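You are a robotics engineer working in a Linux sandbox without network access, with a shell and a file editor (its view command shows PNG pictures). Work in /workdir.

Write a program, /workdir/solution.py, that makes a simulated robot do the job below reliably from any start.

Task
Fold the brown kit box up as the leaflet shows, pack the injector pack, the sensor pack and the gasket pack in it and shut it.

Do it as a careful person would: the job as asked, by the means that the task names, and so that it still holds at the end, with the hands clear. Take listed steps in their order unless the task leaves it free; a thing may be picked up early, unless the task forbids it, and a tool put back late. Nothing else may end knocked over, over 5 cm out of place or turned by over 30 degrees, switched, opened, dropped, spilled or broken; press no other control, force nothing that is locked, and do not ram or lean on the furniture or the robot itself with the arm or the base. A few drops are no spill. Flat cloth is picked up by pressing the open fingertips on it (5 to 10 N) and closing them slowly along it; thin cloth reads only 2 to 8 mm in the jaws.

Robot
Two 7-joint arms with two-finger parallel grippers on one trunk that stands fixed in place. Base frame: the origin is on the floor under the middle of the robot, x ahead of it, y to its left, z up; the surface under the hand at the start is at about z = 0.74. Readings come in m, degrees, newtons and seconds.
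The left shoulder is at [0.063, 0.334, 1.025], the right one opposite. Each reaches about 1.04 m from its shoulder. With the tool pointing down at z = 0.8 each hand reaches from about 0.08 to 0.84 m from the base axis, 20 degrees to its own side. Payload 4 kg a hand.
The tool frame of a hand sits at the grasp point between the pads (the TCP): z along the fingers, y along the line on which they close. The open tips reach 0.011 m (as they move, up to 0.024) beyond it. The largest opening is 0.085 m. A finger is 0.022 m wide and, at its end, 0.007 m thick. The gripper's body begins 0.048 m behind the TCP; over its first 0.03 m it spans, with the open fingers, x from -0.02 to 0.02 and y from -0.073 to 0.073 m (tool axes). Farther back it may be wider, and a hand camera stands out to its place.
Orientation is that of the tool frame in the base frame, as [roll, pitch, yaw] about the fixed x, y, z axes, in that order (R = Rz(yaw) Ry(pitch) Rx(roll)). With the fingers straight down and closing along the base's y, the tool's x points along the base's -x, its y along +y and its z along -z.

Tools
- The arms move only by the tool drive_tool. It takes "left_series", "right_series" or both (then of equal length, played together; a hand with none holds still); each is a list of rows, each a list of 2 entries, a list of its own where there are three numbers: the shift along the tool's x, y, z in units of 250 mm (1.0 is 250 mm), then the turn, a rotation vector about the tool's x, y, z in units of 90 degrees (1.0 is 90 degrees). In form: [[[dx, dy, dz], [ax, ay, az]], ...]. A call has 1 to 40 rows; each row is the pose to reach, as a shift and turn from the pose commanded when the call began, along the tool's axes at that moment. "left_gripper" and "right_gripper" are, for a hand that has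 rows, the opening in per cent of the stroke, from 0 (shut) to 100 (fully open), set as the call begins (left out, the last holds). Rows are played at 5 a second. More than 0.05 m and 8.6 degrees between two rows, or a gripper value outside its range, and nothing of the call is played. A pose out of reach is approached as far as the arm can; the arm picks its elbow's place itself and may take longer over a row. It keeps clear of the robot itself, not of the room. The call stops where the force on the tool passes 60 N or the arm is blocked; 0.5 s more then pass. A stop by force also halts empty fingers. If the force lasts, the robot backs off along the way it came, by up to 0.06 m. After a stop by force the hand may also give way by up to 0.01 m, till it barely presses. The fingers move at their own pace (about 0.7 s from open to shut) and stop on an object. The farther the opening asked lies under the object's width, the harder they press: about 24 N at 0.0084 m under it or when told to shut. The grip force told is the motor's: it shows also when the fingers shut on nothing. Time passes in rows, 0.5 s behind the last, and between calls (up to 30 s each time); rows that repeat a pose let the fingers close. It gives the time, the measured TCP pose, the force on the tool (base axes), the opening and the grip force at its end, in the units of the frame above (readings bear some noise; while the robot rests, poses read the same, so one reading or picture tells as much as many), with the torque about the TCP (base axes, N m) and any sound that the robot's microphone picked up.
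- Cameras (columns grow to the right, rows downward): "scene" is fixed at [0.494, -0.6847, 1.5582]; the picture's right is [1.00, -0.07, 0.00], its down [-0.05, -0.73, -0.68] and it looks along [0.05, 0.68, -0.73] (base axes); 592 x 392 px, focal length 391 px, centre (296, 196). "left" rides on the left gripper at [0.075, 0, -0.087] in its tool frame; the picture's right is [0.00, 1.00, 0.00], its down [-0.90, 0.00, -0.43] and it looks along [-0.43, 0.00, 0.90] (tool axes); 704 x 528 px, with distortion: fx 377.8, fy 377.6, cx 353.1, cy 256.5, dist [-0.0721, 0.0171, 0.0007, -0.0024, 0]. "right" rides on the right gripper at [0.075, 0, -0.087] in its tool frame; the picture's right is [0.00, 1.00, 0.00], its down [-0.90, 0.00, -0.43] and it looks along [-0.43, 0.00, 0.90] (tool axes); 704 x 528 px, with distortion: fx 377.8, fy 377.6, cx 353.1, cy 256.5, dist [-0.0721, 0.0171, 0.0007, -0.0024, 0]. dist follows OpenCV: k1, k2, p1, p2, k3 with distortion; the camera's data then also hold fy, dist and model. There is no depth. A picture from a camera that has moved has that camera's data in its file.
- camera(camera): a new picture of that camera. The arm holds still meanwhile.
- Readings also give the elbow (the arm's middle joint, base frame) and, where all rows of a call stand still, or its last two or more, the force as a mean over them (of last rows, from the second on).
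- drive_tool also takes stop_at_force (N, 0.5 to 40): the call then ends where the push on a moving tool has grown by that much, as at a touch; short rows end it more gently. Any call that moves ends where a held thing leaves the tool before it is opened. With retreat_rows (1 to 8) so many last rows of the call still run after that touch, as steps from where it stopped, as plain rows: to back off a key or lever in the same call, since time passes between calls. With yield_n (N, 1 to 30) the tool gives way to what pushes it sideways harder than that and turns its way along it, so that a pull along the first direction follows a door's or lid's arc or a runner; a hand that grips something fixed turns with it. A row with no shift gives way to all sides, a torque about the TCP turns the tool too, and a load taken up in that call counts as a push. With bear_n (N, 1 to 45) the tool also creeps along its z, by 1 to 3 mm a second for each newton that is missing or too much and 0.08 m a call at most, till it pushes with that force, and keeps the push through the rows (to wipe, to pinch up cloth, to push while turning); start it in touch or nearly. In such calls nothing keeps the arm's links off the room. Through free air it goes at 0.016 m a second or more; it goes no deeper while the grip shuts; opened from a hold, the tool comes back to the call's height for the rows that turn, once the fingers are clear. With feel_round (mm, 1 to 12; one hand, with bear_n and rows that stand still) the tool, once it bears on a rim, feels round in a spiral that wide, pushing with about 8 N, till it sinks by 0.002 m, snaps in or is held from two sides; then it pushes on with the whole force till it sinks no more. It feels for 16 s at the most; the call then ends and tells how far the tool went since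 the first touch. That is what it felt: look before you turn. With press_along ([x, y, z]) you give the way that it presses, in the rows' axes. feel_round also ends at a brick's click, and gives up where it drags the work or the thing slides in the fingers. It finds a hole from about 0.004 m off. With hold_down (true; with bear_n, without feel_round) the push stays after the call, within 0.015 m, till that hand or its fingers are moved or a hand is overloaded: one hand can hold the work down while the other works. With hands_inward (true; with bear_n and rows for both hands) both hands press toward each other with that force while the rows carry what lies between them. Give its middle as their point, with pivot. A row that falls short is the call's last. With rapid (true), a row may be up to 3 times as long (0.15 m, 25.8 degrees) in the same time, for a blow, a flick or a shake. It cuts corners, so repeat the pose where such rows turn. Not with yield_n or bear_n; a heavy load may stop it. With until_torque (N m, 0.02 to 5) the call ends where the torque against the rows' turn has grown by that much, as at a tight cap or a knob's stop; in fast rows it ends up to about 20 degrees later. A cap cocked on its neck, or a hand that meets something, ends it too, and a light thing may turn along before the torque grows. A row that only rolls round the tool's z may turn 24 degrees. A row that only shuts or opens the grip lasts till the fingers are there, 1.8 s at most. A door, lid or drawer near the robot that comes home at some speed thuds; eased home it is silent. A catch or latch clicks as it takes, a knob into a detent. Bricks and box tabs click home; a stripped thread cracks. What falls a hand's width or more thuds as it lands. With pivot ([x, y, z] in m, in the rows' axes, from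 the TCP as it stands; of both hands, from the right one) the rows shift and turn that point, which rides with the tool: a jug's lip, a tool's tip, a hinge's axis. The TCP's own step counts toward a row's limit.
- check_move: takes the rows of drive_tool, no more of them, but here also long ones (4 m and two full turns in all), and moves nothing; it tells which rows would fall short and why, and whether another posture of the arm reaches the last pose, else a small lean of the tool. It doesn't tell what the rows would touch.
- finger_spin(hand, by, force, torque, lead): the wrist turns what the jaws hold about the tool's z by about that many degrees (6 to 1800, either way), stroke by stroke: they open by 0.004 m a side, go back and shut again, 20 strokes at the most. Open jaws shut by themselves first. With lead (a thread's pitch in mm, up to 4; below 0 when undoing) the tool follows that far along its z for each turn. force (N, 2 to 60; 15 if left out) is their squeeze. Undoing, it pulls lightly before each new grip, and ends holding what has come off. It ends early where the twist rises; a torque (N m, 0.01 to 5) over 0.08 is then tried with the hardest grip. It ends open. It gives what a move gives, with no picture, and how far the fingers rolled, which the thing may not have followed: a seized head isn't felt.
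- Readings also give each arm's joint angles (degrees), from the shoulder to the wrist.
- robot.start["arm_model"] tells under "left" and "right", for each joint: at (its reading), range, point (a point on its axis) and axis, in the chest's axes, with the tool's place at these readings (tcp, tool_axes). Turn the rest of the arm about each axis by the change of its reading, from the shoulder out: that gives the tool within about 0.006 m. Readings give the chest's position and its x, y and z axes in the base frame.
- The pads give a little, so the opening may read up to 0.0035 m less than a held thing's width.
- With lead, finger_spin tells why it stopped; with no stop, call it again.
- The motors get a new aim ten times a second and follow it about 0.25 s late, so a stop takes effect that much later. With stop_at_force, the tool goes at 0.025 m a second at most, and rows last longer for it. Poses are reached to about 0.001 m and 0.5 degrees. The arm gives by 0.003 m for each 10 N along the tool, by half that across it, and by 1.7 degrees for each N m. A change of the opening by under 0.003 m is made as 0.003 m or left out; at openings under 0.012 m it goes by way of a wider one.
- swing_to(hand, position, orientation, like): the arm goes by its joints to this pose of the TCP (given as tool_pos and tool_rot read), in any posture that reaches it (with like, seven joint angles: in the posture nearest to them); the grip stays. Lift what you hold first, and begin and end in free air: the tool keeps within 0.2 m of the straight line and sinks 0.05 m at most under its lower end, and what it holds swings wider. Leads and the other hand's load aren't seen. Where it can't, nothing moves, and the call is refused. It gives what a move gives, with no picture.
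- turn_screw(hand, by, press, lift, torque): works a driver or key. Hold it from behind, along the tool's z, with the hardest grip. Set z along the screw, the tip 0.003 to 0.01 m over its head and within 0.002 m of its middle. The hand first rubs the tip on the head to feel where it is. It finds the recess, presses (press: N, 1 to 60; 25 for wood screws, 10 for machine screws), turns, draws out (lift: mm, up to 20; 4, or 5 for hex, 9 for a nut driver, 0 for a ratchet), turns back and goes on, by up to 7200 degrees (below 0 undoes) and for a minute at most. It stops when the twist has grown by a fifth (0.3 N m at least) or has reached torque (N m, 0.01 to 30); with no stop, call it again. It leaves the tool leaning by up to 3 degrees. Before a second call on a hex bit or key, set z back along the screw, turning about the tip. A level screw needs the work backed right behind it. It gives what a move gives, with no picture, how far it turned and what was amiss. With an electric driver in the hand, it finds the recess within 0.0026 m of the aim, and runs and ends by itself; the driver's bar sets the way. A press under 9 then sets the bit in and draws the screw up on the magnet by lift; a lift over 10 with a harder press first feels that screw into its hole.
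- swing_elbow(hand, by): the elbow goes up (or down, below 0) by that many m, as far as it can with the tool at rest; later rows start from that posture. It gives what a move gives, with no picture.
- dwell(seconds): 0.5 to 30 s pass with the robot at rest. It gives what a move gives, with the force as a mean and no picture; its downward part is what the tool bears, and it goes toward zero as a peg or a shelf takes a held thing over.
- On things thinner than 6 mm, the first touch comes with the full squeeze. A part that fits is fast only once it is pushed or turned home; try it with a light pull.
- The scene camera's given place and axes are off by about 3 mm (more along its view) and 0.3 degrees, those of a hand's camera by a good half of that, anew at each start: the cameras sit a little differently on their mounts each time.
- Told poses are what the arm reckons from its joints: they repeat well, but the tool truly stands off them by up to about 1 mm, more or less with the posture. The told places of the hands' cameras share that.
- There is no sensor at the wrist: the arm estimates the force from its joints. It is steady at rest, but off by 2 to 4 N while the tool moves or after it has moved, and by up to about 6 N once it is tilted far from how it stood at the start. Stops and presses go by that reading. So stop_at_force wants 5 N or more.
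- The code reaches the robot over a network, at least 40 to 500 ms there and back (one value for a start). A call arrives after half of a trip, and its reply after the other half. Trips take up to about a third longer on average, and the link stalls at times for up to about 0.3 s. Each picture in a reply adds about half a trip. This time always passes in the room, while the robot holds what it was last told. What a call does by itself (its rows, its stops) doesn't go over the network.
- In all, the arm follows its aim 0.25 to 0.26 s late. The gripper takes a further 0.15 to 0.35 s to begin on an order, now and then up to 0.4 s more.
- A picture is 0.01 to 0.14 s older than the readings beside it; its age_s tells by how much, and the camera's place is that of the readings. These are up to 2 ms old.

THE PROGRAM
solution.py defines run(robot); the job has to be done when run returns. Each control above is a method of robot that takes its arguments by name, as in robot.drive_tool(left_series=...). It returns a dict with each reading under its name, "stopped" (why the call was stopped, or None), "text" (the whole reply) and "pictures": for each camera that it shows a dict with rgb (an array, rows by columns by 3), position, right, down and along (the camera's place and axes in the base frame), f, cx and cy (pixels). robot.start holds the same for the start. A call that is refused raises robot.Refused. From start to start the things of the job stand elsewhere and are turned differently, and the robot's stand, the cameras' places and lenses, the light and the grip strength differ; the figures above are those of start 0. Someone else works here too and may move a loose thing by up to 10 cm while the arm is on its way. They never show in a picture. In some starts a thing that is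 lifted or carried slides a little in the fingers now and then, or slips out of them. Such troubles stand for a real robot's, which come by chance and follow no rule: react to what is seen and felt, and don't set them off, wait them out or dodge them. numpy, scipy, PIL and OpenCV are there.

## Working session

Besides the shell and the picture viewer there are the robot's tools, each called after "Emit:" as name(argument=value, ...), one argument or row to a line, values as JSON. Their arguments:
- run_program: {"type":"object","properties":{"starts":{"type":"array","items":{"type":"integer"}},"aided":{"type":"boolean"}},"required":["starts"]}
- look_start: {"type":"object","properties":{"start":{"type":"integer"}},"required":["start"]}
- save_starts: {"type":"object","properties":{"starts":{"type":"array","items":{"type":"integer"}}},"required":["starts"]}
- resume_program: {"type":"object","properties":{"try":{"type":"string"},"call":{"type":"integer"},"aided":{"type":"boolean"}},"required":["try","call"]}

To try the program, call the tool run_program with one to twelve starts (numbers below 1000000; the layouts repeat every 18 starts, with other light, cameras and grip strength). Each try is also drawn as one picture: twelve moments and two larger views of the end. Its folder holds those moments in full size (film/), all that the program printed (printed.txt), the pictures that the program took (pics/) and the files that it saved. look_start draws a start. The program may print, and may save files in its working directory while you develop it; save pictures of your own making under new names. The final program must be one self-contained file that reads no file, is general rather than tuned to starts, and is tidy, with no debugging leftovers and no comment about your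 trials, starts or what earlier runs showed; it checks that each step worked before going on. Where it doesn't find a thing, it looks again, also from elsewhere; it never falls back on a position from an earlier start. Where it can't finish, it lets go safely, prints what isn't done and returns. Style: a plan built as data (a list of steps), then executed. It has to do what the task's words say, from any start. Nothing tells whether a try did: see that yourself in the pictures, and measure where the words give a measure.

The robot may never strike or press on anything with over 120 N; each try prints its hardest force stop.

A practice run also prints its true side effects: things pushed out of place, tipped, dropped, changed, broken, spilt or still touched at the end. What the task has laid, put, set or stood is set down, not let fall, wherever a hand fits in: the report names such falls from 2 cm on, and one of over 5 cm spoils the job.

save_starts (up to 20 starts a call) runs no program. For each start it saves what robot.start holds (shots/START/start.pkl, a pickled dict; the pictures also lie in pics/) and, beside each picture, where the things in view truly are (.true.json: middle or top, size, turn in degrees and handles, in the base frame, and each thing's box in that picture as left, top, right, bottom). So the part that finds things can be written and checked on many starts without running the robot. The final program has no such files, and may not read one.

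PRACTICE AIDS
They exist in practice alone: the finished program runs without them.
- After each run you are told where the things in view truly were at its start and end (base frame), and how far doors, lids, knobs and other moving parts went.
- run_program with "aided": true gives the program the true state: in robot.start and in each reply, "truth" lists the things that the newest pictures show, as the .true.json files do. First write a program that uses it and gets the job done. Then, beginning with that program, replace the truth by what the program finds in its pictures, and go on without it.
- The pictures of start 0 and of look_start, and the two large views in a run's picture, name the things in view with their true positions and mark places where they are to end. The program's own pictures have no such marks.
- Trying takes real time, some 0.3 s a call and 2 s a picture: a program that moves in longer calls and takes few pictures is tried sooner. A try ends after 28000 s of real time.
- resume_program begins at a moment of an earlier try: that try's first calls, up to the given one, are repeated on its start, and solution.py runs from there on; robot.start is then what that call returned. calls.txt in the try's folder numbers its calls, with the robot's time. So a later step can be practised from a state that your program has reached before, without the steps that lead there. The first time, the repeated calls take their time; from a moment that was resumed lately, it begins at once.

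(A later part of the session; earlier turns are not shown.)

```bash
            hull = cv2.convexHull(blob)
            rim = view.ground[hull[:, 0, 1], hull[:, 0, 0]]
            rim = np.float32(rim + (view.eye[:2] - rim) * height / 2 / (view.eye[2] - TABLE))
            (x, y), sides, angle = cv2.minAreaRect(rim)
            if not 0.6 < sides[0] * sides[1] / (length * width) < 3:
                continue
            evidence = view.weigh(cv2.fillConvexPoly(np.zeros(mask.shape, np.uint8), hull, 2) - 1.0)

            def score(s):
                return view.cover(evidence, [prism(flat(s['x'], s['y'], s['turn']), outline, 0, height)])

            for start in (angle, angle + 90):
                state = climb(score, {'x': x, 'y': y, 'turn': start}, ['x', 'y', 'turn'], (6, 3, 1.5, 0.7, 0.3))
                found.append((score(state) / (evidence.clip(0).sum() / view.ZOOM ** 2), flat(*state.values())))
    fit, frame = max(found, key=lambda f: f[0], default=(0, None))
    return frame if fit > 0.8 else None
'''
open('dev/vision.py','w').write(s)
E
cat > dev/steps.py <<'E'


# ---------------------------------------------------------------- the job

class Job:
    def __init__(self, robot):
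        self.arms = Arms(robot)
        self.state = dict.fromkeys(HINGES, 0.0)
        self.locked = {'wall top', 'inner wall'}
        self.edge = None
        self.views = []
        self.packs = {}
        self.extra = 0.0

    @property
    def box(self):
        return flat(*(self.state[k] for k in PLACE))

    @property
    def height(self):
        """How high a hand has to be to pass over the box."""
        return max(110.0, np.vstack(box_solids(panel_frames(self.state)))[:, 2].max() - TABLE + 55)

    def go(self, poses, then=None, gaps=None):
        """Takes the hands over the box to these poses, and on through those in then."""
        self.arms.move({h: self.arms.route(h, p, self.height) + (then or {}).get(h, []) for h, p in poses.items()}, gaps)

    def placed(self, frame):
        self.state.update(x=frame[0, 3], y=frame[1, 3], yaw=heading(frame))

    def in_box(self, frame):
        return (np.linalg.inv(self.box) @ frame)[:2, 3]

    def packed(self, name):
        return name in self.packs and 'front wall' in self.locked and (abs(self.in_box(self.packs[name])) < (80, 64)).all()

    # ------------------------------------------------------------ looking

    def take_views(self, poses):
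        self.go({h: within_reach(h, p) for h, p in poses.items()}, gaps=dict.fromkeys(poses, 85))
        self.views = [self.arms.view(h) for h in poses]

    def note_packs(self, names=PACKS):
        seen = {name: find_pack(self.views, self.edge, PACKS[name]) for name in names}
        self.packs.update({name: frame for name, frame in seen.items() if frame is not None})
        return [name for name, frame in seen.items() if frame is not None]

    def overviews(self):
        """Takes pictures of the whole table from one place after another."""
        for x, y, lean in ((500, 280, 25), (400, 200, 15), (580, 380, 30), (420, 430, 15)):
            self.take_views({h: hand_at(x, y * SIDE[h], TABLE + 430, -lean) for h in HANDS})
            yield

    def survey(self):
        """Brings the arms into a good posture and finds the table's edge, the blank and the packs."""
        arms = self.arms
        arms.move({h: [within_reach(h, arms.raised(h, 360))] for h in HANDS})
        for hand in sorted(HANDS, key=lambda h: -SIDE[h] * arms.aim[h][1, 3]):
            arms.swing(hand, hand_at(500, 280 * SIDE[hand], TABLE + 430, -25))
        for _ in self.overviews():
            self.edge = self.edge or find_edge(self.views)
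            if self.edge:
                self.note_packs()
                if 'x' in self.state or self.search():
                    if len(self.packs) == len(PACKS):
                        return
        if 'x' not in self.state:
            raise Failed('the blank was not found')

    def search(self):
        """Looks for the box wherever card shows in the newest pictures."""
        card = np.vstack([v.ground[v.card & v.clear & (abs(v.ground[..., 0] - self.edge - 250) < 250)] for v in self.views])
        if len(card) < 1000:
            return False
        x, y = np.median(card, axis=0)
        fits = [find_box(self.views, self.edge, {**self.state, 'x': x, 'y': y + 60, 'yaw': yaw}) for yaw in (-35, 0, 35)]
        fits = [fit for fit in fits if fit]
        if fits:
            self.state = max(fits, key=lambda fit: fit['fit'])
        return bool(fits)

    def look(self, creases=()):
        """Finds the box again from above, and measures the named creases anew."""
        for attempt, (u, v) in enumerate(((20, 125), (-10, 160), (20, 125))):
            if attempt == 2 and not any(self.search() for _ in self.overviews()):
                break
            frame = flat(self.state['x'], self.state['y'], 0)
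            self.take_views({h: frame @ hand_at(u, v * SIDE[h], 280) for h in HANDS})
            free = [name for name in HINGES if name not in self.locked]
            state = find_box(self.views, self.edge, self.state, [name for name in free if name in creases or attempt],
                             [name for name in free if abs(self.state[name]) > 4])
            if state:
                moved = apart(self.box, flat(*(state[k] for k in PLACE)))[0] > 45
                self.state = state
                if state['x'] - self.edge < 135:
                    self.edge = find_edge(self.views) or self.edge
                self.note_packs()
                return self.look(creases) if moved else None
        raise Failed('the box was not found')

    # ------------------------------------------------------------ moving the box

    def edge_in_box(self, v):
        """Where the table's front edge crosses the box's frame, at v along it."""
        return (self.edge - self.box[0, 3] - self.box[0, 1] * v) / self.box[0, 0]

    def pin(self, spot, height):
        """The shut hand with its lowest edge this high over the flat card. spot: u, v, lean, side, spin."""
        pose = hand_at(*spot[:2], CARD + height, *spot[2:])
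        return self.box @ shift(z=abs(pose[2, 0]) * PAD + abs(pose[2, 1]) * 6.5) @ pose

    def bring(self, inset, y):
        """Brings the box square to the table, with its middle inset from the edge. Packs in the way are set aside first."""
        for _ in range(6):
            for name in PACKS:
                if name in self.packs and not self.packed(name) and self.in_the_way(*self.packs[name][:2, 3]):
                    self.set_aside(name)
                    self.look()
            goal = flat(self.edge + inset, y, 0)
            off, turned = abs(goal - self.box)[:2, 3], abs(self.state['yaw'])
            if off[0] < max(5, inset / 15) and off[1] < 15 and turned < 2.2:
                return
            if 'front wall' in self.locked:
                self.carry(goal)
            elif inset < 110 and (off[0] > 110 or off[1] > 90 or turned > 8):
                self.slide(shift(135 - inset) @ goal)
            else:
                self.slide(goal)
            self.look()
        raise Failed('the box would not stay in its place')

    def slide(self, goal):
        """Drags the blank with the fingertips of both hands."""
        box, spots = self.box, {'left': 30, 'right': -230}
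        distance, angle = apart(box, goal)
        shares = np.linspace(0, 1, int(max(distance / 15, angle / 2.5)) + 2)

        def finger(hand, share, z):
            way = ((goal - box) @ [10, spots[hand], 0, 1])[:3]
            far = np.linalg.norm(way) + 1e-6
            lead = share * way / far * min(4 + 0.09 * far, 16, far)   # the arms give and the fingers creep
            return shift(*lead) @ between(box, goal, share) @ hand_at(10, spots[hand], z, side=10 * SIDE[hand])

        self.go({h: finger(h, 0, 12) for h in HANDS}, gaps=dict.fromkeys(HANDS, 0))
        path = [(0, 3), (0, 0.5)] + [(share, 0.5) for share in shares] + [(1, 0.5), (1, 4.5), (1, 20)]
        self.arms.move({h: [finger(h, *p) for p in path] for h in HANDS})
        self.placed(goal)

    def over_front(self, z):
        return self.box @ hand_at(0, 83.4, z)

    def take_front(self):
        """The left hand grips the double front wall."""
        self.go({'left': self.over_front(64)}, gaps={'left': 32})
        self.arms.move({'left': [self.over_front(32)]}, stop_at_force=GENTLE)
        self.arms.move({}, {'left': 0})
        if not 6 < self.arms.gap('left') < 13:
            raise Failed('the front wall was missed')

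    def leave_front(self):
        self.arms.move({'left': [self.over_front(32)] * 4 + [self.over_front(100)]}, {'left': 32})

    def carry(self, goal):
        self.take_front()
        self.placed(goal)
        self.arms.move({'left': [self.over_front(32)]}, step=20)
        self.leave_front()

    # ------------------------------------------------------------ folding

    def fold(self, panel, hand, hinge, outward, length, angle, most, pin, lean=(22, 22), depth=(17, 11), side=0, spin=180,
             across=0, beyond=None, seesaw=False, press=9, firm=0, hold=3, links=(), back=None):
        """Folds a panel over by angle, so that it springs back to where it belongs. One hand pins the blank; the other gets
        under the panel's rim, beyond the table's edge or while the blank is tipped over that edge, and follows its arc."""
        arms, other = self.arms, OTHER[hand]
        angle = min(angle + self.extra, most)
        if beyond:
            hinge = (self.edge_in_box(hinge[1] + sin(outward) * (length + sum(w for w, _ in links))) - beyond, hinge[1])
        frame = self.box @ shift(*hinge, CARD / 2) @ turn('z', outward)
        point = (-PAD * cos(spin), -9 * sin(spin))

        def finger(a, inward=0.0, base=np.eye(4), tilt=0.0):
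            now, deep = np.interp(a, (45, angle), lean), np.interp(a, (60, 110), depth)
            left = a
            for width, limit in links:
                base, left = base @ turn('y', -min(left, limit)) @ shift(width), max(0.0, left - limit)
            rim = base @ turn('y', -left) @ np.array([length, 0, -CARD / 2, 1])
            slope = max(a + tilt, 90 - now)
            return frame @ hand_at(rim[0] - deep * cos(slope) - inward, across * np.interp(a, (25, 70), (0, 1)),
                                   rim[2] - deep * sin(slope), now, side, spin, point=point)

        first = max(0.0, self.state[panel] - 20) if not links else 0.0
        if seesaw and first < 22:
            pivot = self.edge_in_box(pin[1])

            def tipped(t):
                return self.box @ shift(pivot) @ turn('y', -t) @ shift(-pivot)

            def astride(z, t=0.0):
                return tipped(t) @ hand_at(min(pivot + 30, -25), pin[1], z, side=30 * SIDE[other], spin=90 * SIDE[hand], gap=85)

            def kept_up(t):
                rise = (hinge[0] + length - pivot) * sin(10) - (hinge[0] - pivot) * sin(t)
                return np.degrees(np.arcsin(rise / length)) - t

            def under(t, inward):
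                return finger(kept_up(t), inward, np.linalg.inv(frame) @ tipped(t) @ np.linalg.inv(self.box) @ frame, t)

            self.go({other: astride(18), hand: under(10, -22)},
                    {other: [astride(8), astride(2)] + [astride(-2, t) for t in (0, 3.3, 6.7, 10)]}, {other: 85, hand: 0})
            tilts = [10, *np.linspace(10, 0, 8)]
            arms.move({hand: [under(10, -8)] + [under(t, 2) for t in tilts], other: [astride(-4, t) for t in [10, *tilts]]})
            first, path = kept_up(0), []
        else:
            spot = (*pin, 0, 30 * SIDE[other], 90 * SIDE[other]) if seesaw else pin
            self.go({other: self.pin(spot, 12), hand: finger(first, -25)},
                    {other: [self.pin(spot, z) for z in (2, -press / 2, -press)]}, dict.fromkeys(HANDS, 0))
            path = [finger(first, -8), finger(first)]
        self.mark('set')
        sweep = np.linspace(first, angle, int((angle - first) / 9) + 2)
        arms.move({hand: path + [finger(a, np.interp(a, (30, 70), (2.5, 0))) for a in sweep]})
        arms.firm({hand: finger(angle)}, firm)
        arms.wait(hold)
        self.mark('folded')
        way = [finger(a) for a in np.linspace(angle, back or 0.55 * angle - 15, 6)[1:]]
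        way.append(shift(*frame[:3, :3] @ [12, 0, 25]) @ way[-1])
        arms.move({hand: way + [shift(z=50) @ way[-1]], other: [arms.aim[other]] * 7 + [shift(z=20) @ arms.aim[other], arms.raised(other, 110)]})
        self.state[panel] = 0.6 * (links[0][1] if links else angle) - 3
        if links:
            self.state.update({'wall top': 56.0, 'inner wall': 23.0})

    def turn_ears(self, left, right, angle=155):
        """Turns two diagonal ears in. Each hand grips one, so that they hold the box between them."""
        arms, ears = self.arms, {'left': left, 'right': right}
        angle = min(angle + self.extra, 168)

        def grip(hand, a, up=34):
            far, front = (1 if ears[hand].startswith('far') else -1), SIDE[hand]
            side = self.state['far side' if far > 0 else 'near side']
            return (self.box @ shift(101.5 * far, 83.5 * front, CARD / 2) @ turn('y', (90 - side) * far) @ turn('z', a * far * front)
                    @ hand_at(0, 36 * front, up, spin=-90 * far * front))

        start = {h: self.state[ears[h]] for h in HANDS}
        self.go({h: grip(h, start[h], 60) for h in HANDS}, gaps=dict.fromkeys(HANDS, 36))
        arms.move({h: [grip(h, start[h])] for h in HANDS}, stop_at_force=GENTLE)
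        arms.move({}, dict.fromkeys(HANDS, 0))
        self.mark('shut')
        if not all(1.5 < arms.gap(h) < 6 for h in HANDS):
            raise Failed('an ear was missed')
        arms.move({h: [grip(h, a) for a in np.linspace(start[h], angle, 24)] for h in HANDS})
        arms.wait(3)
        self.mark('folded')
        arms.move({h: [grip(h, a) for a in np.linspace(angle, 90, 10)] for h in HANDS})
        arms.move({h: [grip(h, 90)] * 3 + [grip(h, 90, 90)] for h in HANDS}, dict.fromkeys(HANDS, 22))
        self.state.update({left: 87.0, right: 87.0})

    def roll_front(self):
        """Raises the front wall with one finger, rolls the inner wall over the ears with the other and presses its tabs home."""
        arms, front = self.arms, min(self.state['front wall'] - 3, 78)

        def astride(height, gap, off=0.0, lean=0.0, wall=90):
            """The hand over the front wall, with the outer fingertip at this height of the wall's outer face."""
            return (self.box @ shift(0, 86.5, CARD / 2) @ turn('x', wall - 90)
                    @ hand_at(0, CARD / 2 + off, height - CARD / 2, side=lean, gap=gap, point=(0, -gap / 2)))

        spot = (10, -45, 0, -25, -90)
        pin = [self.pin(spot, -7)]
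        self.go({'right': self.pin(spot, 12), 'left': astride(80, 46, 7, 15, front)},
                {'right': [self.pin(spot, 2), self.pin(spot, -4)] + pin, 'left': [astride(44, 46, 7, 15, front)]}, {'left': 46, 'right': 0})
        self.mark('set')
        arms.move({'left': [astride(44, 46, np.interp(a, (front, front + 12), (7, -1)), 15, a) for a in np.linspace(front, 90, 8)]
                   + [astride(37, 46, 0, 12), astride(31, 46, 0, 8)]})
        self.mark('down')
        arms.move({'left': [astride(z, 32, 0, 6) for z in (31, 30, 26, 22)], 'right': pin}, {'left': 32})
        arms.move({'left': [astride(z, 24, 0, 2) for z in (22, 21, 17, 14)], 'right': pin}, {'left': 24})
        self.mark('24')
        arms.move({'left': [astride(12, 22, 0, -2), astride(10, 22, 0, -4)], 'right': pin})
        arms.move({'left': [astride(10, 22, 0, -4)] * 3, 'right': pin}, {'left': 0})
        self.mark('shut')
        for lean in (6, -4) * 6:
            if arms.gap('left') < 10.5:
                break
            arms.move({'left': [astride(12, arms.gap('left'), 2, lean)] * 3, 'right': pin})
            self.mark('rock')
        arms.move({'left': [astride(12, 9)] * 2, 'right': pin})
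        arms.wait(2)
        arms.move({'left': [astride(12, 9)] * 4 + [astride(70, 9)], 'right': pin * 6 + [shift(z=20) @ pin[0], arms.raised('right', 120)]}, {'left': 24})
        self.mark('open')
        top = [self.box @ hand_at(0, 83.4, z, spin=90) for z in (70, 54, 50, 46, 46, 42, 42, 42, 50, 60, 90)]
        self.go({'left': top[0]}, {'left': top[1:]}, {'left': 0})
        self.state.update({'front wall': 90.0, 'wall top': 90.0, 'inner wall': 90.0})

    def lock_front(self):
        """From here on the front wall, the sides and the front ears hold one another square."""
        names = ['front wall', 'far side', 'near side', 'far front ear', 'near front ear']
        self.state.update(dict.fromkeys(names, 90.0))
        self.locked.update(names)

    def break_back(self, lever=93, angle=50):
        """Starts the back wall's crease from the side and close to it, so that the lid's crease stays stiff."""
        arms, spot = self.arms, (0, -35, 0, 30, 90)

        def finger(a, inward=0.0):
            return self.box @ hand_at(-96.5 + 17 * sin(25) + inward, -86.5 - lever * cos(a), lever * sin(a) - 17 * cos(25), -25, point=(PAD, 0))

        self.go({'left': self.pin(spot, 12), 'right': finger(0, -25)}, {'left': [self.pin(spot, z) for z in (2, -5, -10)]}, dict.fromkeys(HANDS, 0))
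        arms.move({'right': [finger(0, -8), finger(0)] + [finger(a, 2.5) for a in np.linspace(0, angle, 8)]})
        self.mark('folded')
        arms.move({'right': [finger(a) for a in np.linspace(angle, 5, 4)] + [finger(5, -25), shift(z=100) @ finger(5, -25)],
                   'left': [arms.aim['left']] * 5 + [shift(z=20) @ arms.aim['left'], arms.raised('left', 130)]})
        self.state['back wall'] = 12.0

    def on_lid(self, back, lid, lever, off=0.0):
        """The right fingertips on the outside of the lid, this far from the lid's own crease."""
        a = back + lid
        v = 86.5 + 53.2 * cos(back) + lever * cos(a) + (CARD / 2 + off) * sin(a)
        z = CARD / 2 + 53.2 * sin(back) + lever * sin(a) - (CARD / 2 + off) * cos(a)
        return self.box @ turn('z', -90) @ hand_at(v, 0, z, np.interp(a, (10, 30, 70, 90), (35, 45, 45, 35)), point=(-PAD, 0))

    def on_wall(self, sign, off, z, gap=0):
        """Fingertips against the outside of the front (1) or back (-1) wall."""
        return self.box @ turn('z', 90 * sign) @ hand_at(87.8 + off, 0, z, 30, gap=gap, point=(-PAD, 0))

    def on_flap(self, rise, flap, off=0.0, lever=27):
        """The left fingertips on the tuck flap, with the lid this many degrees above level."""
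        slope = rise - flap
        v = -86.5 + 163.3 * cos(rise) + lever * cos(slope) - (CARD / 2 + off) * sin(slope)
        z = 54.5 + 163.3 * sin(rise) + lever * sin(slope) + (CARD / 2 + off) * cos(slope)
        return self.box @ turn('z', 90) @ hand_at(v, 0, z, 25, point=(-PAD, 0))

    def lift_back(self):
        """The right hand scoops up the lid, slides down it and pushes the back wall upright."""
        lid, low = self.on_lid, max(5.5, self.state['back wall'] - 14)
        self.go({'right': lid(low, 0, 235)}, gaps={'right': 0})
        self.arms.move({'right': [lid(low + a, 0, lever) for a, lever in ((0, 170), (3.5, 167), (6.5, 160))]
                        + [lid(a, 0, 148) for a in np.linspace(low + 10, 70, 8)] + [lid(70, 0, lever) for lever in (110, 70, 35)]
                        + [lid(a, 0, 35) for a in (77, 84, 90)]})
        self.mark('up')

    def raise_back(self):
        arms, lid = self.arms, self.on_lid
        self.take_front()
        self.lift_back()
        arms.firm({'right': lid(90, 0, 35)})
        self.mark('firm')
        arms.wait(2)
        arms.move({'right': [lid(a, 0, lever) for a, lever in ((75, 35), (60, 70), (50, 140), (20, 150), (15, 245))]})
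        self.state['back wall'] = 32.0
        arms.move({'right': [arms.raised('right', self.height)]})
        self.leave_front()

    def shut(self, rise=27, tuck=106):
        """Lowers the lid with the wings inside the box, bends the flap in behind the front wall and presses the lid home."""
        arms, lid, wall, flap = self.arms, self.on_lid, self.on_wall, self.on_flap
        rest = self.state['flap']
        self.go({'left': wall(1, 10, 40, 60)}, {'left': [wall(1, 0.5, 40, 60)]}, {'left': 60})
        self.lift_back()
        arms.move({'right': [lid(90, a, 35) for a in np.linspace(0, 90 - rise, 12)]})
        arms.firm({'right': lid(90, 90 - rise, 35)}, 1)
        self.mark('lid')
        arms.move({'left': [wall(1, 45, 40), shift(z=90) @ wall(1, 45, 40)] + [flap(rise, rest, off) for off in (40, 8, -4)]}, {'left': 0})
        self.mark('flap')
        arms.move({'right': [lid(90, 90 - rise, 35, 12), wall(-1, 30, 80), wall(-1, 30, 42), wall(-1, 2, 42)]})
        self.mark('back')
        shares = np.linspace(0, 1, 7)
        arms.move({'left': [flap(rise - 2, rest + t * (tuck - rest), -4) for t in shares], 'right': [wall(-1, 2 - 6 * t, 42) for t in shares]})
        arms.firm({'left': flap(rise - 2, tuck), 'right': wall(-1, 0, 42)})
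        self.mark('push')
        lag = arms.aim['left'] @ np.linalg.inv(flap(rise - 2, tuck))
        arms.move({'left': [lag @ flap(a, tuck) for a in np.linspace(rise - 2, 13.5, 6)]})
        self.mark('in')
        arms.move({'left': [flap(13.5, tuck, 5), flap(13.5, tuck, 25)], 'right': [wall(-1, 0, 42)]})

        def press(a, off=0.0):
            return self.box @ shift(0, -86.5, 54.5) @ turn('x', a) @ hand_at(0, 145, CARD / 2 + off, spin=90)

        arms.move({'left': [shift(z=60) @ arms.aim['left'], press(15, 25)] + [press(a) for a in np.linspace(15, -0.7, 7)]})
        arms.wait(3)
        self.mark('shut')
        arms.move({'left': [press(0, 3), press(0, 80)], 'right': [wall(-1, 10, 42), wall(-1, 20, 130)]})
        self.state.update({'back wall': 88.0, 'lid': 93.0, 'flap': 86.0})
        arms.wait(5)

    # ------------------------------------------------------------ the packs

    def in_the_way(self, x, y):
        return x < self.edge + 335 and -335 < y < 420 or (abs(self.in_box(flat(x, y, 0)) - (0, -75)) < (205, 325)).all() and 'front wall' not in self.locked

    def grasp_for(self, hand, name):
        """The grasp on a pack, with the hand leaning no more than the arm's reach asks for. Also its lean in the pack's frame."""
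        frame, (_, width, height) = self.packs[name], PACKS[name].size
        if frame[:2, 0] @ (frame[:2, 3] - SHOULDER[:2] * [1, SIDE[hand]]) < 0:
            frame = frame @ turn('z', 180)
        leans = sorted(((lean, side) for lean in range(0, 36, 5) for side in range(-24, 25, 4)), key=lambda l: l[0] + 3 * abs(l[1]))
        for lean, side in leans:
            pose = frame @ hand_at(0, 0, max(7.0, height - 17) + PAD * sin(lean), -lean, side, gap=width)
            if REACH[0] < np.linalg.norm(arm_span(hand, shift(z=50) @ pose)) < REACH[1]:
                return pose, hand_at(0, 0, max(7.0, height - 17) + PAD * sin(lean), -lean, gap=width)
        raise Failed(f'the {name} is out of reach')

    def pick(self, name):
        """Takes a pack after a close look at it. Returns the hand, and the tool's pose in the pack's frame."""
        arms, width = self.arms, PACKS[name].size[1]
        for attempt in range(4):
            if (attempt or name not in self.packs) and not any(self.note_packs([name]) for _ in self.overviews()):
                break
            hand = 'left' if self.packs[name][1, 3] > self.state['y'] - 120 else 'right'
            aside = hand_at(self.edge + 150, 380 * SIDE[OTHER[hand]], TABLE + 280)
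            hover = within_reach(hand, shift(z=100) @ self.grasp_for(hand, name)[0])
            arms.move({hand: arms.route(hand, hover, 260), OTHER[hand]: arms.route(OTHER[hand], aside, 260)}, {hand: 85})
            self.views = [arms.view(hand)]
            if not self.note_packs([name]):
                continue
            pose, held = self.grasp_for(hand, name)
            arms.move({hand: [shift(z=50) @ pose, shift(z=25) @ pose]}, {hand: min(85, width + 26)})
            arms.move({hand: [pose]}, stop_at_force=GENTLE)
            arms.move({hand: [pose] * 3}, {hand: width - 6})
            self.mark('held')
            if abs(arms.gap(hand) - width + 1) < 3:
                arms.move({hand: [shift(z=12) @ pose]}, holding=True)
                return hand, held
            arms.move({hand: [pose] * 3 + [shift(z=50) @ pose]}, {hand: 85})
        raise Failed(f'the {name} could not be taken')

    def put(self, hand, name, pose, room):
        """Lowers the held pack the last bit and lets it go."""
        arms, width = self.arms, PACKS[name].size[1]
        if arms.gap(hand) < width - 4:
            raise Failed(f'the {name} slipped out')
        arms.move({hand: [pose]}, holding=True, stop_at_force=GENTLE)
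        self.mark('down')
        arms.move({hand: [pose] * 3 + [shift(z=10) @ pose, within_reach(hand, shift(z=80) @ pose)]}, {hand: width + room})

    def set_aside(self, name):
        arms, at = self.arms, self.packs[name][:2, 3]
        spots = [(self.edge + x, y) for x in range(70, 320, 30) for y in (*range(450, 620, 25), *range(-380, -560, -25))]
        spots = sorted((s for s in spots if not self.in_the_way(*s) and s[1] * at[1] > 0), key=lambda s: np.linalg.norm(s - at))
        spot = next((s for _ in self.overviews() for s in spots if any(view.bare(*s, 68) for view in self.views)), None)
        if spot is None:
            raise Failed(f'there is no room for the {name}')
        hand, held = self.pick(name)
        place = flat(*spot, 0)
        arms.move({hand: [shift(z=24) @ arms.aim[hand], shift(z=36) @ place @ held, shift(z=10) @ place @ held]}, step=30, holding=True)
        self.put(hand, name, place @ held, 20)
        self.packs[name] = place

    def pack(self, name):
        arms = self.arms
        hand, held = self.pick(name)
        pose = self.box @ shift(*PACKS[name].spot, CARD) @ held
        lane = self.box @ shift(PACKS[name].spot[0], 190, 0) @ held if hand == 'left' else self.box @ shift(200, -40, 0) @ held
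        arms.move({hand: [shift(z=24) @ arms.aim[hand]] + self.lane(hand, lane) + [shift(z=64) @ lane, shift(z=62) @ pose, shift(z=30) @ pose]}, step=30, holding=True)
        self.put(hand, name, pose, 7)
        del self.packs[name]

    def lane(self, hand, end):
        """A low way beside the box, from where the hand is."""
        corner = end.copy()
        corner[1, 3] = self.arms.aim[hand][1, 3]
        return [shift(z=36) @ corner, shift(z=36) @ end]

    # ------------------------------------------------------------ running the plan

    def mark(self, tag):
        pass

    def let_go(self):
        """Frees both hands from whatever they touch and lifts them clear."""
        arms = self.arms
        for _ in range(3):
            try:
                arms.move({h: [arms.aim[h]] * 3 for h in HANDS}, {h: min(85, arms.gap(h) + 16) if arms.gap(h) > 1.5 else 0 for h in HANDS})
                arms.move({h: [within_reach(h, arms.aim[h] @ shift(z=-70))] for h in HANDS}, step=15)
                arms.move({h: [within_reach(h, arms.raised(h, 260))] for h in HANDS})
                return
            except Failed:
                pass

    def lacking(self, step):
        """What is not yet as the step should leave it."""
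        return [name for name, window in step.wanted.items()
                if not (self.packed(name) if name in PACKS else window[0] <= self.state[name] <= window[1])]

    def carry_out(self, step):
        self.extra, trouble = 0.0, None
        for _ in range(4):
            try:
                if trouble:
                    self.look(HINGES)
                if step.station:
                    self.bring(*step.station)
                step.action(self, **step.how)
                if step.wanted:
                    self.look([*step.wanted, *step.moves])
                lacking = self.lacking(step)
                if not lacking:
                    return
                short = [step.wanted[name][0] + 3 - self.state[name] for name in lacking if name in HINGES]
                self.extra += np.clip(max(short, default=0) / 0.6, 0, 12)
                trouble = None
                print(f'{step.title}: not yet right: {", ".join(lacking)}')
            except Failed as failure:
                trouble = failure
                print(f'{step.title}: {failure}')
                self.let_go()
        raise Failed(step.title)
E
cat > dev/plan.py <<'E'


# ---------------------------------------------------------------- the plan

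# station: where the box has to lie (its middle's distance from the table's edge, and y). wanted: the range that each
# crease has to rest in afterwards, or a pack that has to lie in the box. moves: other creases that the step disturbs.
Step = namedtuple('Step', 'title action station wanted how moves', defaults=(None, {}, {}, ()))
FAR_STATION, NEAR_STATION, END_STATION, BACK_STATION, PACK_STATION = (48, 120), (120, 150), (55, 70), (55, 110), (150, 90)
GENTLE = 12

PLAN = [
    Step('find the things', Job.survey),
    Step('look at the blank', Job.look),
    Step('fold the far side up', Job.fold, FAR_STATION, {'far side': (85, 97)},
         dict(panel='far side', hand='left', hinge=(101.5, 35), outward=0, length=53, angle=149, most=154, pin=(0, -45),
              side=30, spin=0, seesaw=True, firm=3, hold=5), ('far front ear', 'far back ear')),
    Step('crease the far wing', Job.fold, FAR_STATION, {'far wing': (87, 108)},
         dict(panel='far wing', hand='right', hinge=(96.5, -245), outward=0, length=45.8, angle=166, most=174, pin=(0, -180),
              lean=(22, 8), depth=(17, 8), side=-30, spin=0, seesaw=True)),
    Step('fold the near side up', Job.fold, NEAR_STATION, {'near side': (85, 97)},
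         dict(panel='near side', hand='right', hinge=(-101.5, -30), outward=180, length=53, angle=151, most=156,
              pin=(-20, 45, 10, 30), side=20, press=11, firm=3, hold=5), ('near front ear', 'near back ear')),
    Step('crease the near wing', Job.fold, NEAR_STATION, {'near wing': (87, 108)},
         dict(panel='near wing', hand='right', hinge=(-96.5, -225), outward=180, length=45.8, angle=170, most=176,
              pin=(10, -175, 10, 30), lean=(22, 8), depth=(17, 8))),
    Step('turn two ears in', Job.turn_ears, NEAR_STATION, {'near front ear': (76, 100), 'far back ear': (76, 104)},
         dict(left='near front ear', right='far back ear')),
    Step('turn the other ears in', Job.turn_ears, NEAR_STATION, {'far front ear': (76, 100), 'near back ear': (76, 104)},
         dict(left='far front ear', right='near back ear')),
    Step('crease the tuck flap', Job.fold, END_STATION, {'flap': (44, 78)},
         dict(panel='flap', hand='right', hinge=(0, -303), outward=-90, length=47, angle=108, most=135, pin=(10, -185, 0, 30, 90),
              lean=(40, 25), depth=(14, 11), spin=90, across=60, beyond=19)),
    Step('fold the front wall up', Job.fold, END_STATION, {'front wall': (36, 80)},
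         dict(panel='front wall', hand='left', hinge=(0, 86.5), outward=90, length=51.7, angle=225, most=225,
              pin=(10, -20, 0, -30, -90), lean=(40, 0), depth=(14, 14), spin=-90, across=-50, beyond=22,
              links=((53.1, 90), (6.2, 97)), back=150)),
    Step('roll the inner wall in', Job.roll_front, None, {'front wall': (84, 96)}),
    Step('take the front as locked', Job.lock_front),
    Step('start the back wall', Job.break_back, BACK_STATION, {'back wall': (0, 60)}),
    Step('fold the back wall up', Job.raise_back, PACK_STATION, {'back wall': (10, 92)}),
    *[Step(f'pack the {name}', Job.pack, PACK_STATION, {name: None}, dict(name=name)) for name in PACKS],
    Step('shut the lid', Job.shut, PACK_STATION, {'back wall': (82, 96), 'lid': (84, 100)}),
]


def run(robot):
    job = Job(robot)
    for number, step in enumerate(PLAN):
        try:
            job.carry_out(step)
        except (Failed, robot.Refused) as failure:
            job.let_go()
            print(f'Stopped ({failure}). Not done:', '; '.join(s.title for s in PLAN[number:]))
            return
    print('The box is folded, packed and shut.')
E
```

```text
(no output)
```

```bash
cd /workdir && ls -la . dev runs | head -120 && wc -l dev/*.py
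```

```text
.:
total 60
drwxr-xr-x  7 agent agent  4096 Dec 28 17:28 .
drwxr-xr-x 22 root  root   4096 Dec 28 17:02 ..
drwxr-xr-x  2 agent agent  4096 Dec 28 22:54 dev
drwxr-xr-x  2 agent agent  4096 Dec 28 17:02 pics
drwxr-xr-x 34 agent agent  4096 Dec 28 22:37 runs
drwxr-xr-x 20 agent agent  4096 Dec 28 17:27 shots
-rw-r--r--  1 agent agent 28766 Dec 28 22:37 solution.py
drwxr-xr-x  3 agent agent  4096 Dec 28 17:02 start0

dev:
total 148
drwxr-xr-x 2 agent agent  4096 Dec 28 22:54 .
drwxr-xr-x 7 agent agent  4096 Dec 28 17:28 ..
-rw-r--r-- 1 agent agent  6861 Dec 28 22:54 base.py
-rw-r--r-- 1 agent agent  1092 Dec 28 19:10 geo.py
-rw-r--r-- 1 agent agent   453 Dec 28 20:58 grid.py
-rw-r--r-- 1 agent agent  1961 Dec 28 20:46 h.py
-rw-r--r-- 1 agent agent  1699 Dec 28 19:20 kin.py
-rw-r--r-- 1 agent agent  1305 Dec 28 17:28 lib0.py
-rw-r--r-- 1 agent agent  4300 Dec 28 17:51 lib1.py
-rw-r--r-- 1 agent agent 17640 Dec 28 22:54 old_steps.py
-rw-r--r-- 1 agent agent  1032 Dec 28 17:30 ortho.py
-rw-r--r-- 1 agent agent  3675 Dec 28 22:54 plan.py
-rw-r--r-- 1 agent agent   509 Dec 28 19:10 poses.json
-rw-r--r-- 1 agent agent  3359 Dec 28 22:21 real.py
-rw-r--r-- 1 agent agent  1259 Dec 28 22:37 seq.py
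-rw-r--r-- 1 agent agent 17104 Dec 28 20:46 sim.py
-rw-r--r-- 1 agent agent 27326 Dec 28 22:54 steps.py
-rw-r--r-- 1 agent agent 11407 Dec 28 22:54 vision.py
-rw-r--r-- 1 agent agent  1085 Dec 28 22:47 vt.py

runs:
total 136
drwxr-xr-x 34 agent agent 4096 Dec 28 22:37 .
drwxr-xr-x  7 agent agent 4096 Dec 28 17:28 ..
drwxr-xr-x  4 agent agent 4096 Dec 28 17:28 002_start0
drwxr-xr-x  4 agent agent 4096 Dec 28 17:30 003_start0
drwxr-xr-x  4 agent agent 4096 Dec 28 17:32 004_start0
drwxr-xr-x  4 agent agent 4096 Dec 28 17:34 005_start10
drwxr-xr-x  4 agent agent 4096 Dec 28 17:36 006_start10
drwxr-xr-x  4 agent agent 4096 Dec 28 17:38 007_start10
drwxr-xr-x  4 agent agent 4096 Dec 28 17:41 008_start10
drwxr-xr-x  4 agent agent 4096 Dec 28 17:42 009_start10
drwxr-xr-x  4 agent agent 4096 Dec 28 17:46 010_start10
drwxr-xr-x  4 agent agent 4096 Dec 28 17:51 011_start10
drwxr-xr-x  4 agent agent 4096 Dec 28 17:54 012_start10
drwxr-xr-x  4 agent agent 4096 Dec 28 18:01 013_start10
drwxr-xr-x  4 agent agent 4096 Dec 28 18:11 014_start10
drwxr-xr-x  4 agent agent 4096 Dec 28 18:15 015_start10
drwxr-xr-x  4 agent agent 4096 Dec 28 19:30 016_start10
drwxr-xr-x  4 agent agent 4096 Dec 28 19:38 017_start10
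drwxr-xr-x  4 agent agent 4096 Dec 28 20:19 018_start10
drwxr-xr-x  4 agent agent 4096 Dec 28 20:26 019_start10
drwxr-xr-x  4 agent agent 4096 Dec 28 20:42 020_start10
drwxr-xr-x  4 agent agent 4096 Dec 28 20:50 021_start10
drwxr-xr-x  4 agent agent 4096 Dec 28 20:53 022_start10
drwxr-xr-x  4 agent agent 4096 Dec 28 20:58 023_start10
drwxr-xr-x  4 agent agent 4096 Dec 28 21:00 024_start10
drwxr-xr-x  4 agent agent 4096 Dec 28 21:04 025_start10
drwxr-xr-x  4 agent agent 4096 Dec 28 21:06 026_start10
drwxr-xr-x  4 agent agent 4096 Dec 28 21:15 027_start10
drwxr-xr-x  4 agent agent 4096 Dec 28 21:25 028_start10
drwxr-xr-x  4 agent agent 4096 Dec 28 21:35 029_start10
drwxr-xr-x  4 agent agent 4096 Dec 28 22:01 030_start10
drwxr-xr-x  4 agent agent 4096 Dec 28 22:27 031_start10
drwxr-xr-x  4 agent agent 4096 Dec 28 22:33 032_start10
drwxr-xr-x  4 agent agent 4096 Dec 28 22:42 033_start10
   189 dev/base.py
    29 dev/geo.py
     8 dev/grid.py
    32 dev/h.py
    31 dev/kin.py
    24 dev/lib0.py
    83 dev/lib1.py
   335 dev/old_steps.py
    18 dev/ortho.py
    55 dev/plan.py
    50 dev/real.py
    23 dev/seq.py
   217 dev/sim.py
   506 dev/steps.py
   219 dev/vision.py
    22 dev/vt.py
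  1841 total
```

```bash
cd /workdir && cat dev/base.py
```

```text
import re
from collections import namedtuple

import cv2
import numpy as np
from scipy.spatial.transform import Rotation

HANDS = ('left', 'right')
SIDE = {'left': 1, 'right': -1}
OTHER = {'left': 'right', 'right': 'left'}
TABLE = 740.0
CARD = 2.6
TIP = 23.6
PAD = 11.0
SHOULDER = np.array([63.0, 334.0, 1025.0])
WRIST = 306.0
REACH = (262.0, 722.0)
POSTURE = [0, 30, 0, 85, 0, 70, 0]


# ---------------------------------------------------------------- frames (mm, degrees)

def sin(a):
    return np.sin(np.radians(a))


def cos(a):
    return np.cos(np.radians(a))


def shift(x=0.0, y=0.0, z=0.0):
    m = np.eye(4)
    m[:3, 3] = x, y, z
    return m


def turn(axis, angle):
    i, j = {'x': (1, 2), 'y': (2, 0), 'z': (0, 1)}[axis]
    m = np.eye(4)
    m[i, i] = m[j, j] = cos(angle)
    m[j, i] = sin(angle)
    m[i, j] = -m[j, i]
    return m


def flat(x, y, yaw):
    """A frame that lies on the table."""
    return shift(x, y, TABLE) @ turn('z', yaw)


def heading(frame):
    return np.degrees(np.arctan2(frame[1, 0], frame[0, 0]))


def tip_depth(gap):
    """How far the fingertips stand beyond the TCP at this opening."""
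    return np.sqrt(57.5 ** 2 - (gap / 2 - 5.6) ** 2) - 33.6


def hand_at(x, y, z, lean=0.0, side=0.0, spin=0.0, gap=0.0, point=(0.0, 0.0)):
    """Tool pose with a point of the fingertips at x, y, z. The wrist leans toward +x by
    lean and toward +y by side; with spin 0 the jaws close along y and the camera is at +x."""
    return (shift(x, y, z) @ turn('y', lean) @ turn('x', -side) @ turn('z', spin) @ turn('x', 180)
            @ shift(-point[0], -point[1], -tip_depth(gap)))


def between(a, b, t):
    m = np.eye(4)
    spin = Rotation.from_matrix(a[:3, :3].T @ b[:3, :3]).as_rotvec()
    m[:3, :3] = a[:3, :3] @ Rotation.from_rotvec(spin * t).as_matrix()
    m[:3, 3] = a[:3, 3] + (b[:3, 3] - a[:3, 3]) * t
    return m


def apart(a, b):
    """Distance and angle between two poses."""
    return (np.linalg.norm(a[:3, 3] - b[:3, 3]),
            np.degrees(Rotation.from_matrix(a[:3, :3].T @ b[:3, :3]).magnitude()))


def fill(last, poses, step):
    """The poses with enough others between them for the rows of a move."""
    out = []
    for pose in poses:
        distance, angle = apart(last, pose)
        n = int(max(1, np.ceil(distance / step), np.ceil(angle / 8.4)))
        out += [between(last, pose, i / n) for i in range(1, n + 1)]
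        last = pose
    return out


def arm_span(hand, pose):
    """From the shoulder to the wrist."""
    return (pose @ [0, 0, -WRIST, 1])[:3] - SHOULDER * [1, SIDE[hand], 1]


def within_reach(hand, pose):
    """The pose, shifted ahead or back as far as the arm needs."""
    span = arm_span(hand, pose)
    ahead = np.sqrt(np.maximum(np.square(REACH) - span[1] ** 2 - span[2] ** 2, 0))
    return shift(np.clip(span[0], *ahead) - span[0]) @ pose


class Failed(Exception):
    pass


# ---------------------------------------------------------------- arms

class Arms:
    """Moves the hands through poses given in the base frame."""

    def __init__(self, robot):
        self.robot = robot
        self.now = robot.start
        self.aim = {h: self.pose(h) for h in HANDS}

    def pose(self, hand):
        m = shift(*np.multiply(self.now[hand + '_tool_pos'], 1000))
        m[:3, :3] = Rotation.from_euler('xyz', self.now[hand + '_tool_rot'], degrees=True).as_matrix()
        return m

    def gap(self, hand):
        return self.now[hand + '_finger_gap'] * 1000

    def move(self, ways, gaps=None, step=48.0, holding=False, **options):
        """Plays ways, a list of poses for each hand that moves, and sets the jaws to gaps as it begins."""
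        gaps = gaps or {}
        ways = {h: ways.get(h, [self.aim[h]]) for h in HANDS if h in ways or h in gaps}
        while ways:
            ways = {h: fill(self.aim[h], way, step) for h, way in ways.items()}
            count = max(map(len, ways.values()))
            ways = {h: way + way[-1:] * (count - len(way)) for h, way in ways.items()}
            call = {h + '_gripper': min(100.0, g / 0.85) for h, g in gaps.items()}
            for h, way in ways.items():
                call[h + '_series'] = [[list(m[:3, 3] / 250), list(Rotation.from_matrix(m[:3, :3]).as_rotvec() / (np.pi / 2))]
                                       for m in np.linalg.inv(self.aim[h]) @ np.array(way[:40])]
            self.now = self.robot.drive_tool(**call, **options)
            self.note()
            gaps, done, stop = {}, min(count, 40), self.now['stopped']
            if 'out of reach' in self.now['text']:
                self.aim = {h: self.pose(h) for h in HANDS}
                raise Failed('a pose was out of reach')
            if stop:
                self.aim = {h: self.pose(h) for h in HANDS}
                if holding or 'held thing' not in stop:
                    raise Failed(stop)
                done = min(count - 1, int(re.search(r'row (\d+)', self.now['text']).group(1)))
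            else:
                self.aim.update({h: way[done - 1] for h, way in ways.items()})
            ways = {h: way[done:] for h, way in ways.items() if done < count}

    def firm(self, poses, rounds=2):
        """Corrects the hands' aims by what the arms give under load."""
        for _ in range(rounds):
            lags = {h: p[:3, 3] - self.pose(h)[:3, 3] for h, p in poses.items()}
            if max(map(np.linalg.norm, lags.values())) > 1.2:
                self.move({h: [shift(*lag) @ self.aim[h]] for h, lag in lags.items()})

    def swing(self, hand, pose):
        """Takes the hand to a pose with the elbow up."""
        angles = Rotation.from_matrix(pose[:3, :3]).as_euler('xyz', degrees=True)
        self.now = self.robot.swing_to(hand=hand, position=list(pose[:3, 3] / 1000), orientation=list(angles), like=POSTURE)
        self.aim = {h: self.pose(h) for h in HANDS}

    def view(self, hand):
        return View(self.robot.camera(camera=hand)['pictures'][hand])

    def note(self):
        pass

    def wait(self, seconds):
        self.now = self.robot.dwell(seconds=seconds)

    def raised(self, hand, height):
        """The hand's pose, lifted so that the TCP is at least this high over the table."""
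        return shift(z=max(0.0, TABLE + height - self.aim[hand][2, 3])) @ self.aim[hand]

    def route(self, hand, pose, height):
        """A way up, across and down to a pose. The wrist never spins through the half turn."""
        start = self.raised(hand, height)
        end = shift(z=max(0.0, TABLE + height - pose[2, 3])) @ pose
        way = [end]
        a, b = heading(start), heading(end)
        if abs(a - b) > 150:
            middle = hand_at(0, 0, 0, spin=(a + b) / 2)
            middle[:3, 3] = (start[:3, 3] + end[:3, 3]) / 2
            way.insert(0, middle)
        return [within_reach(hand, p) for p in [start] + fill(start, way, 46)] + [pose]
```

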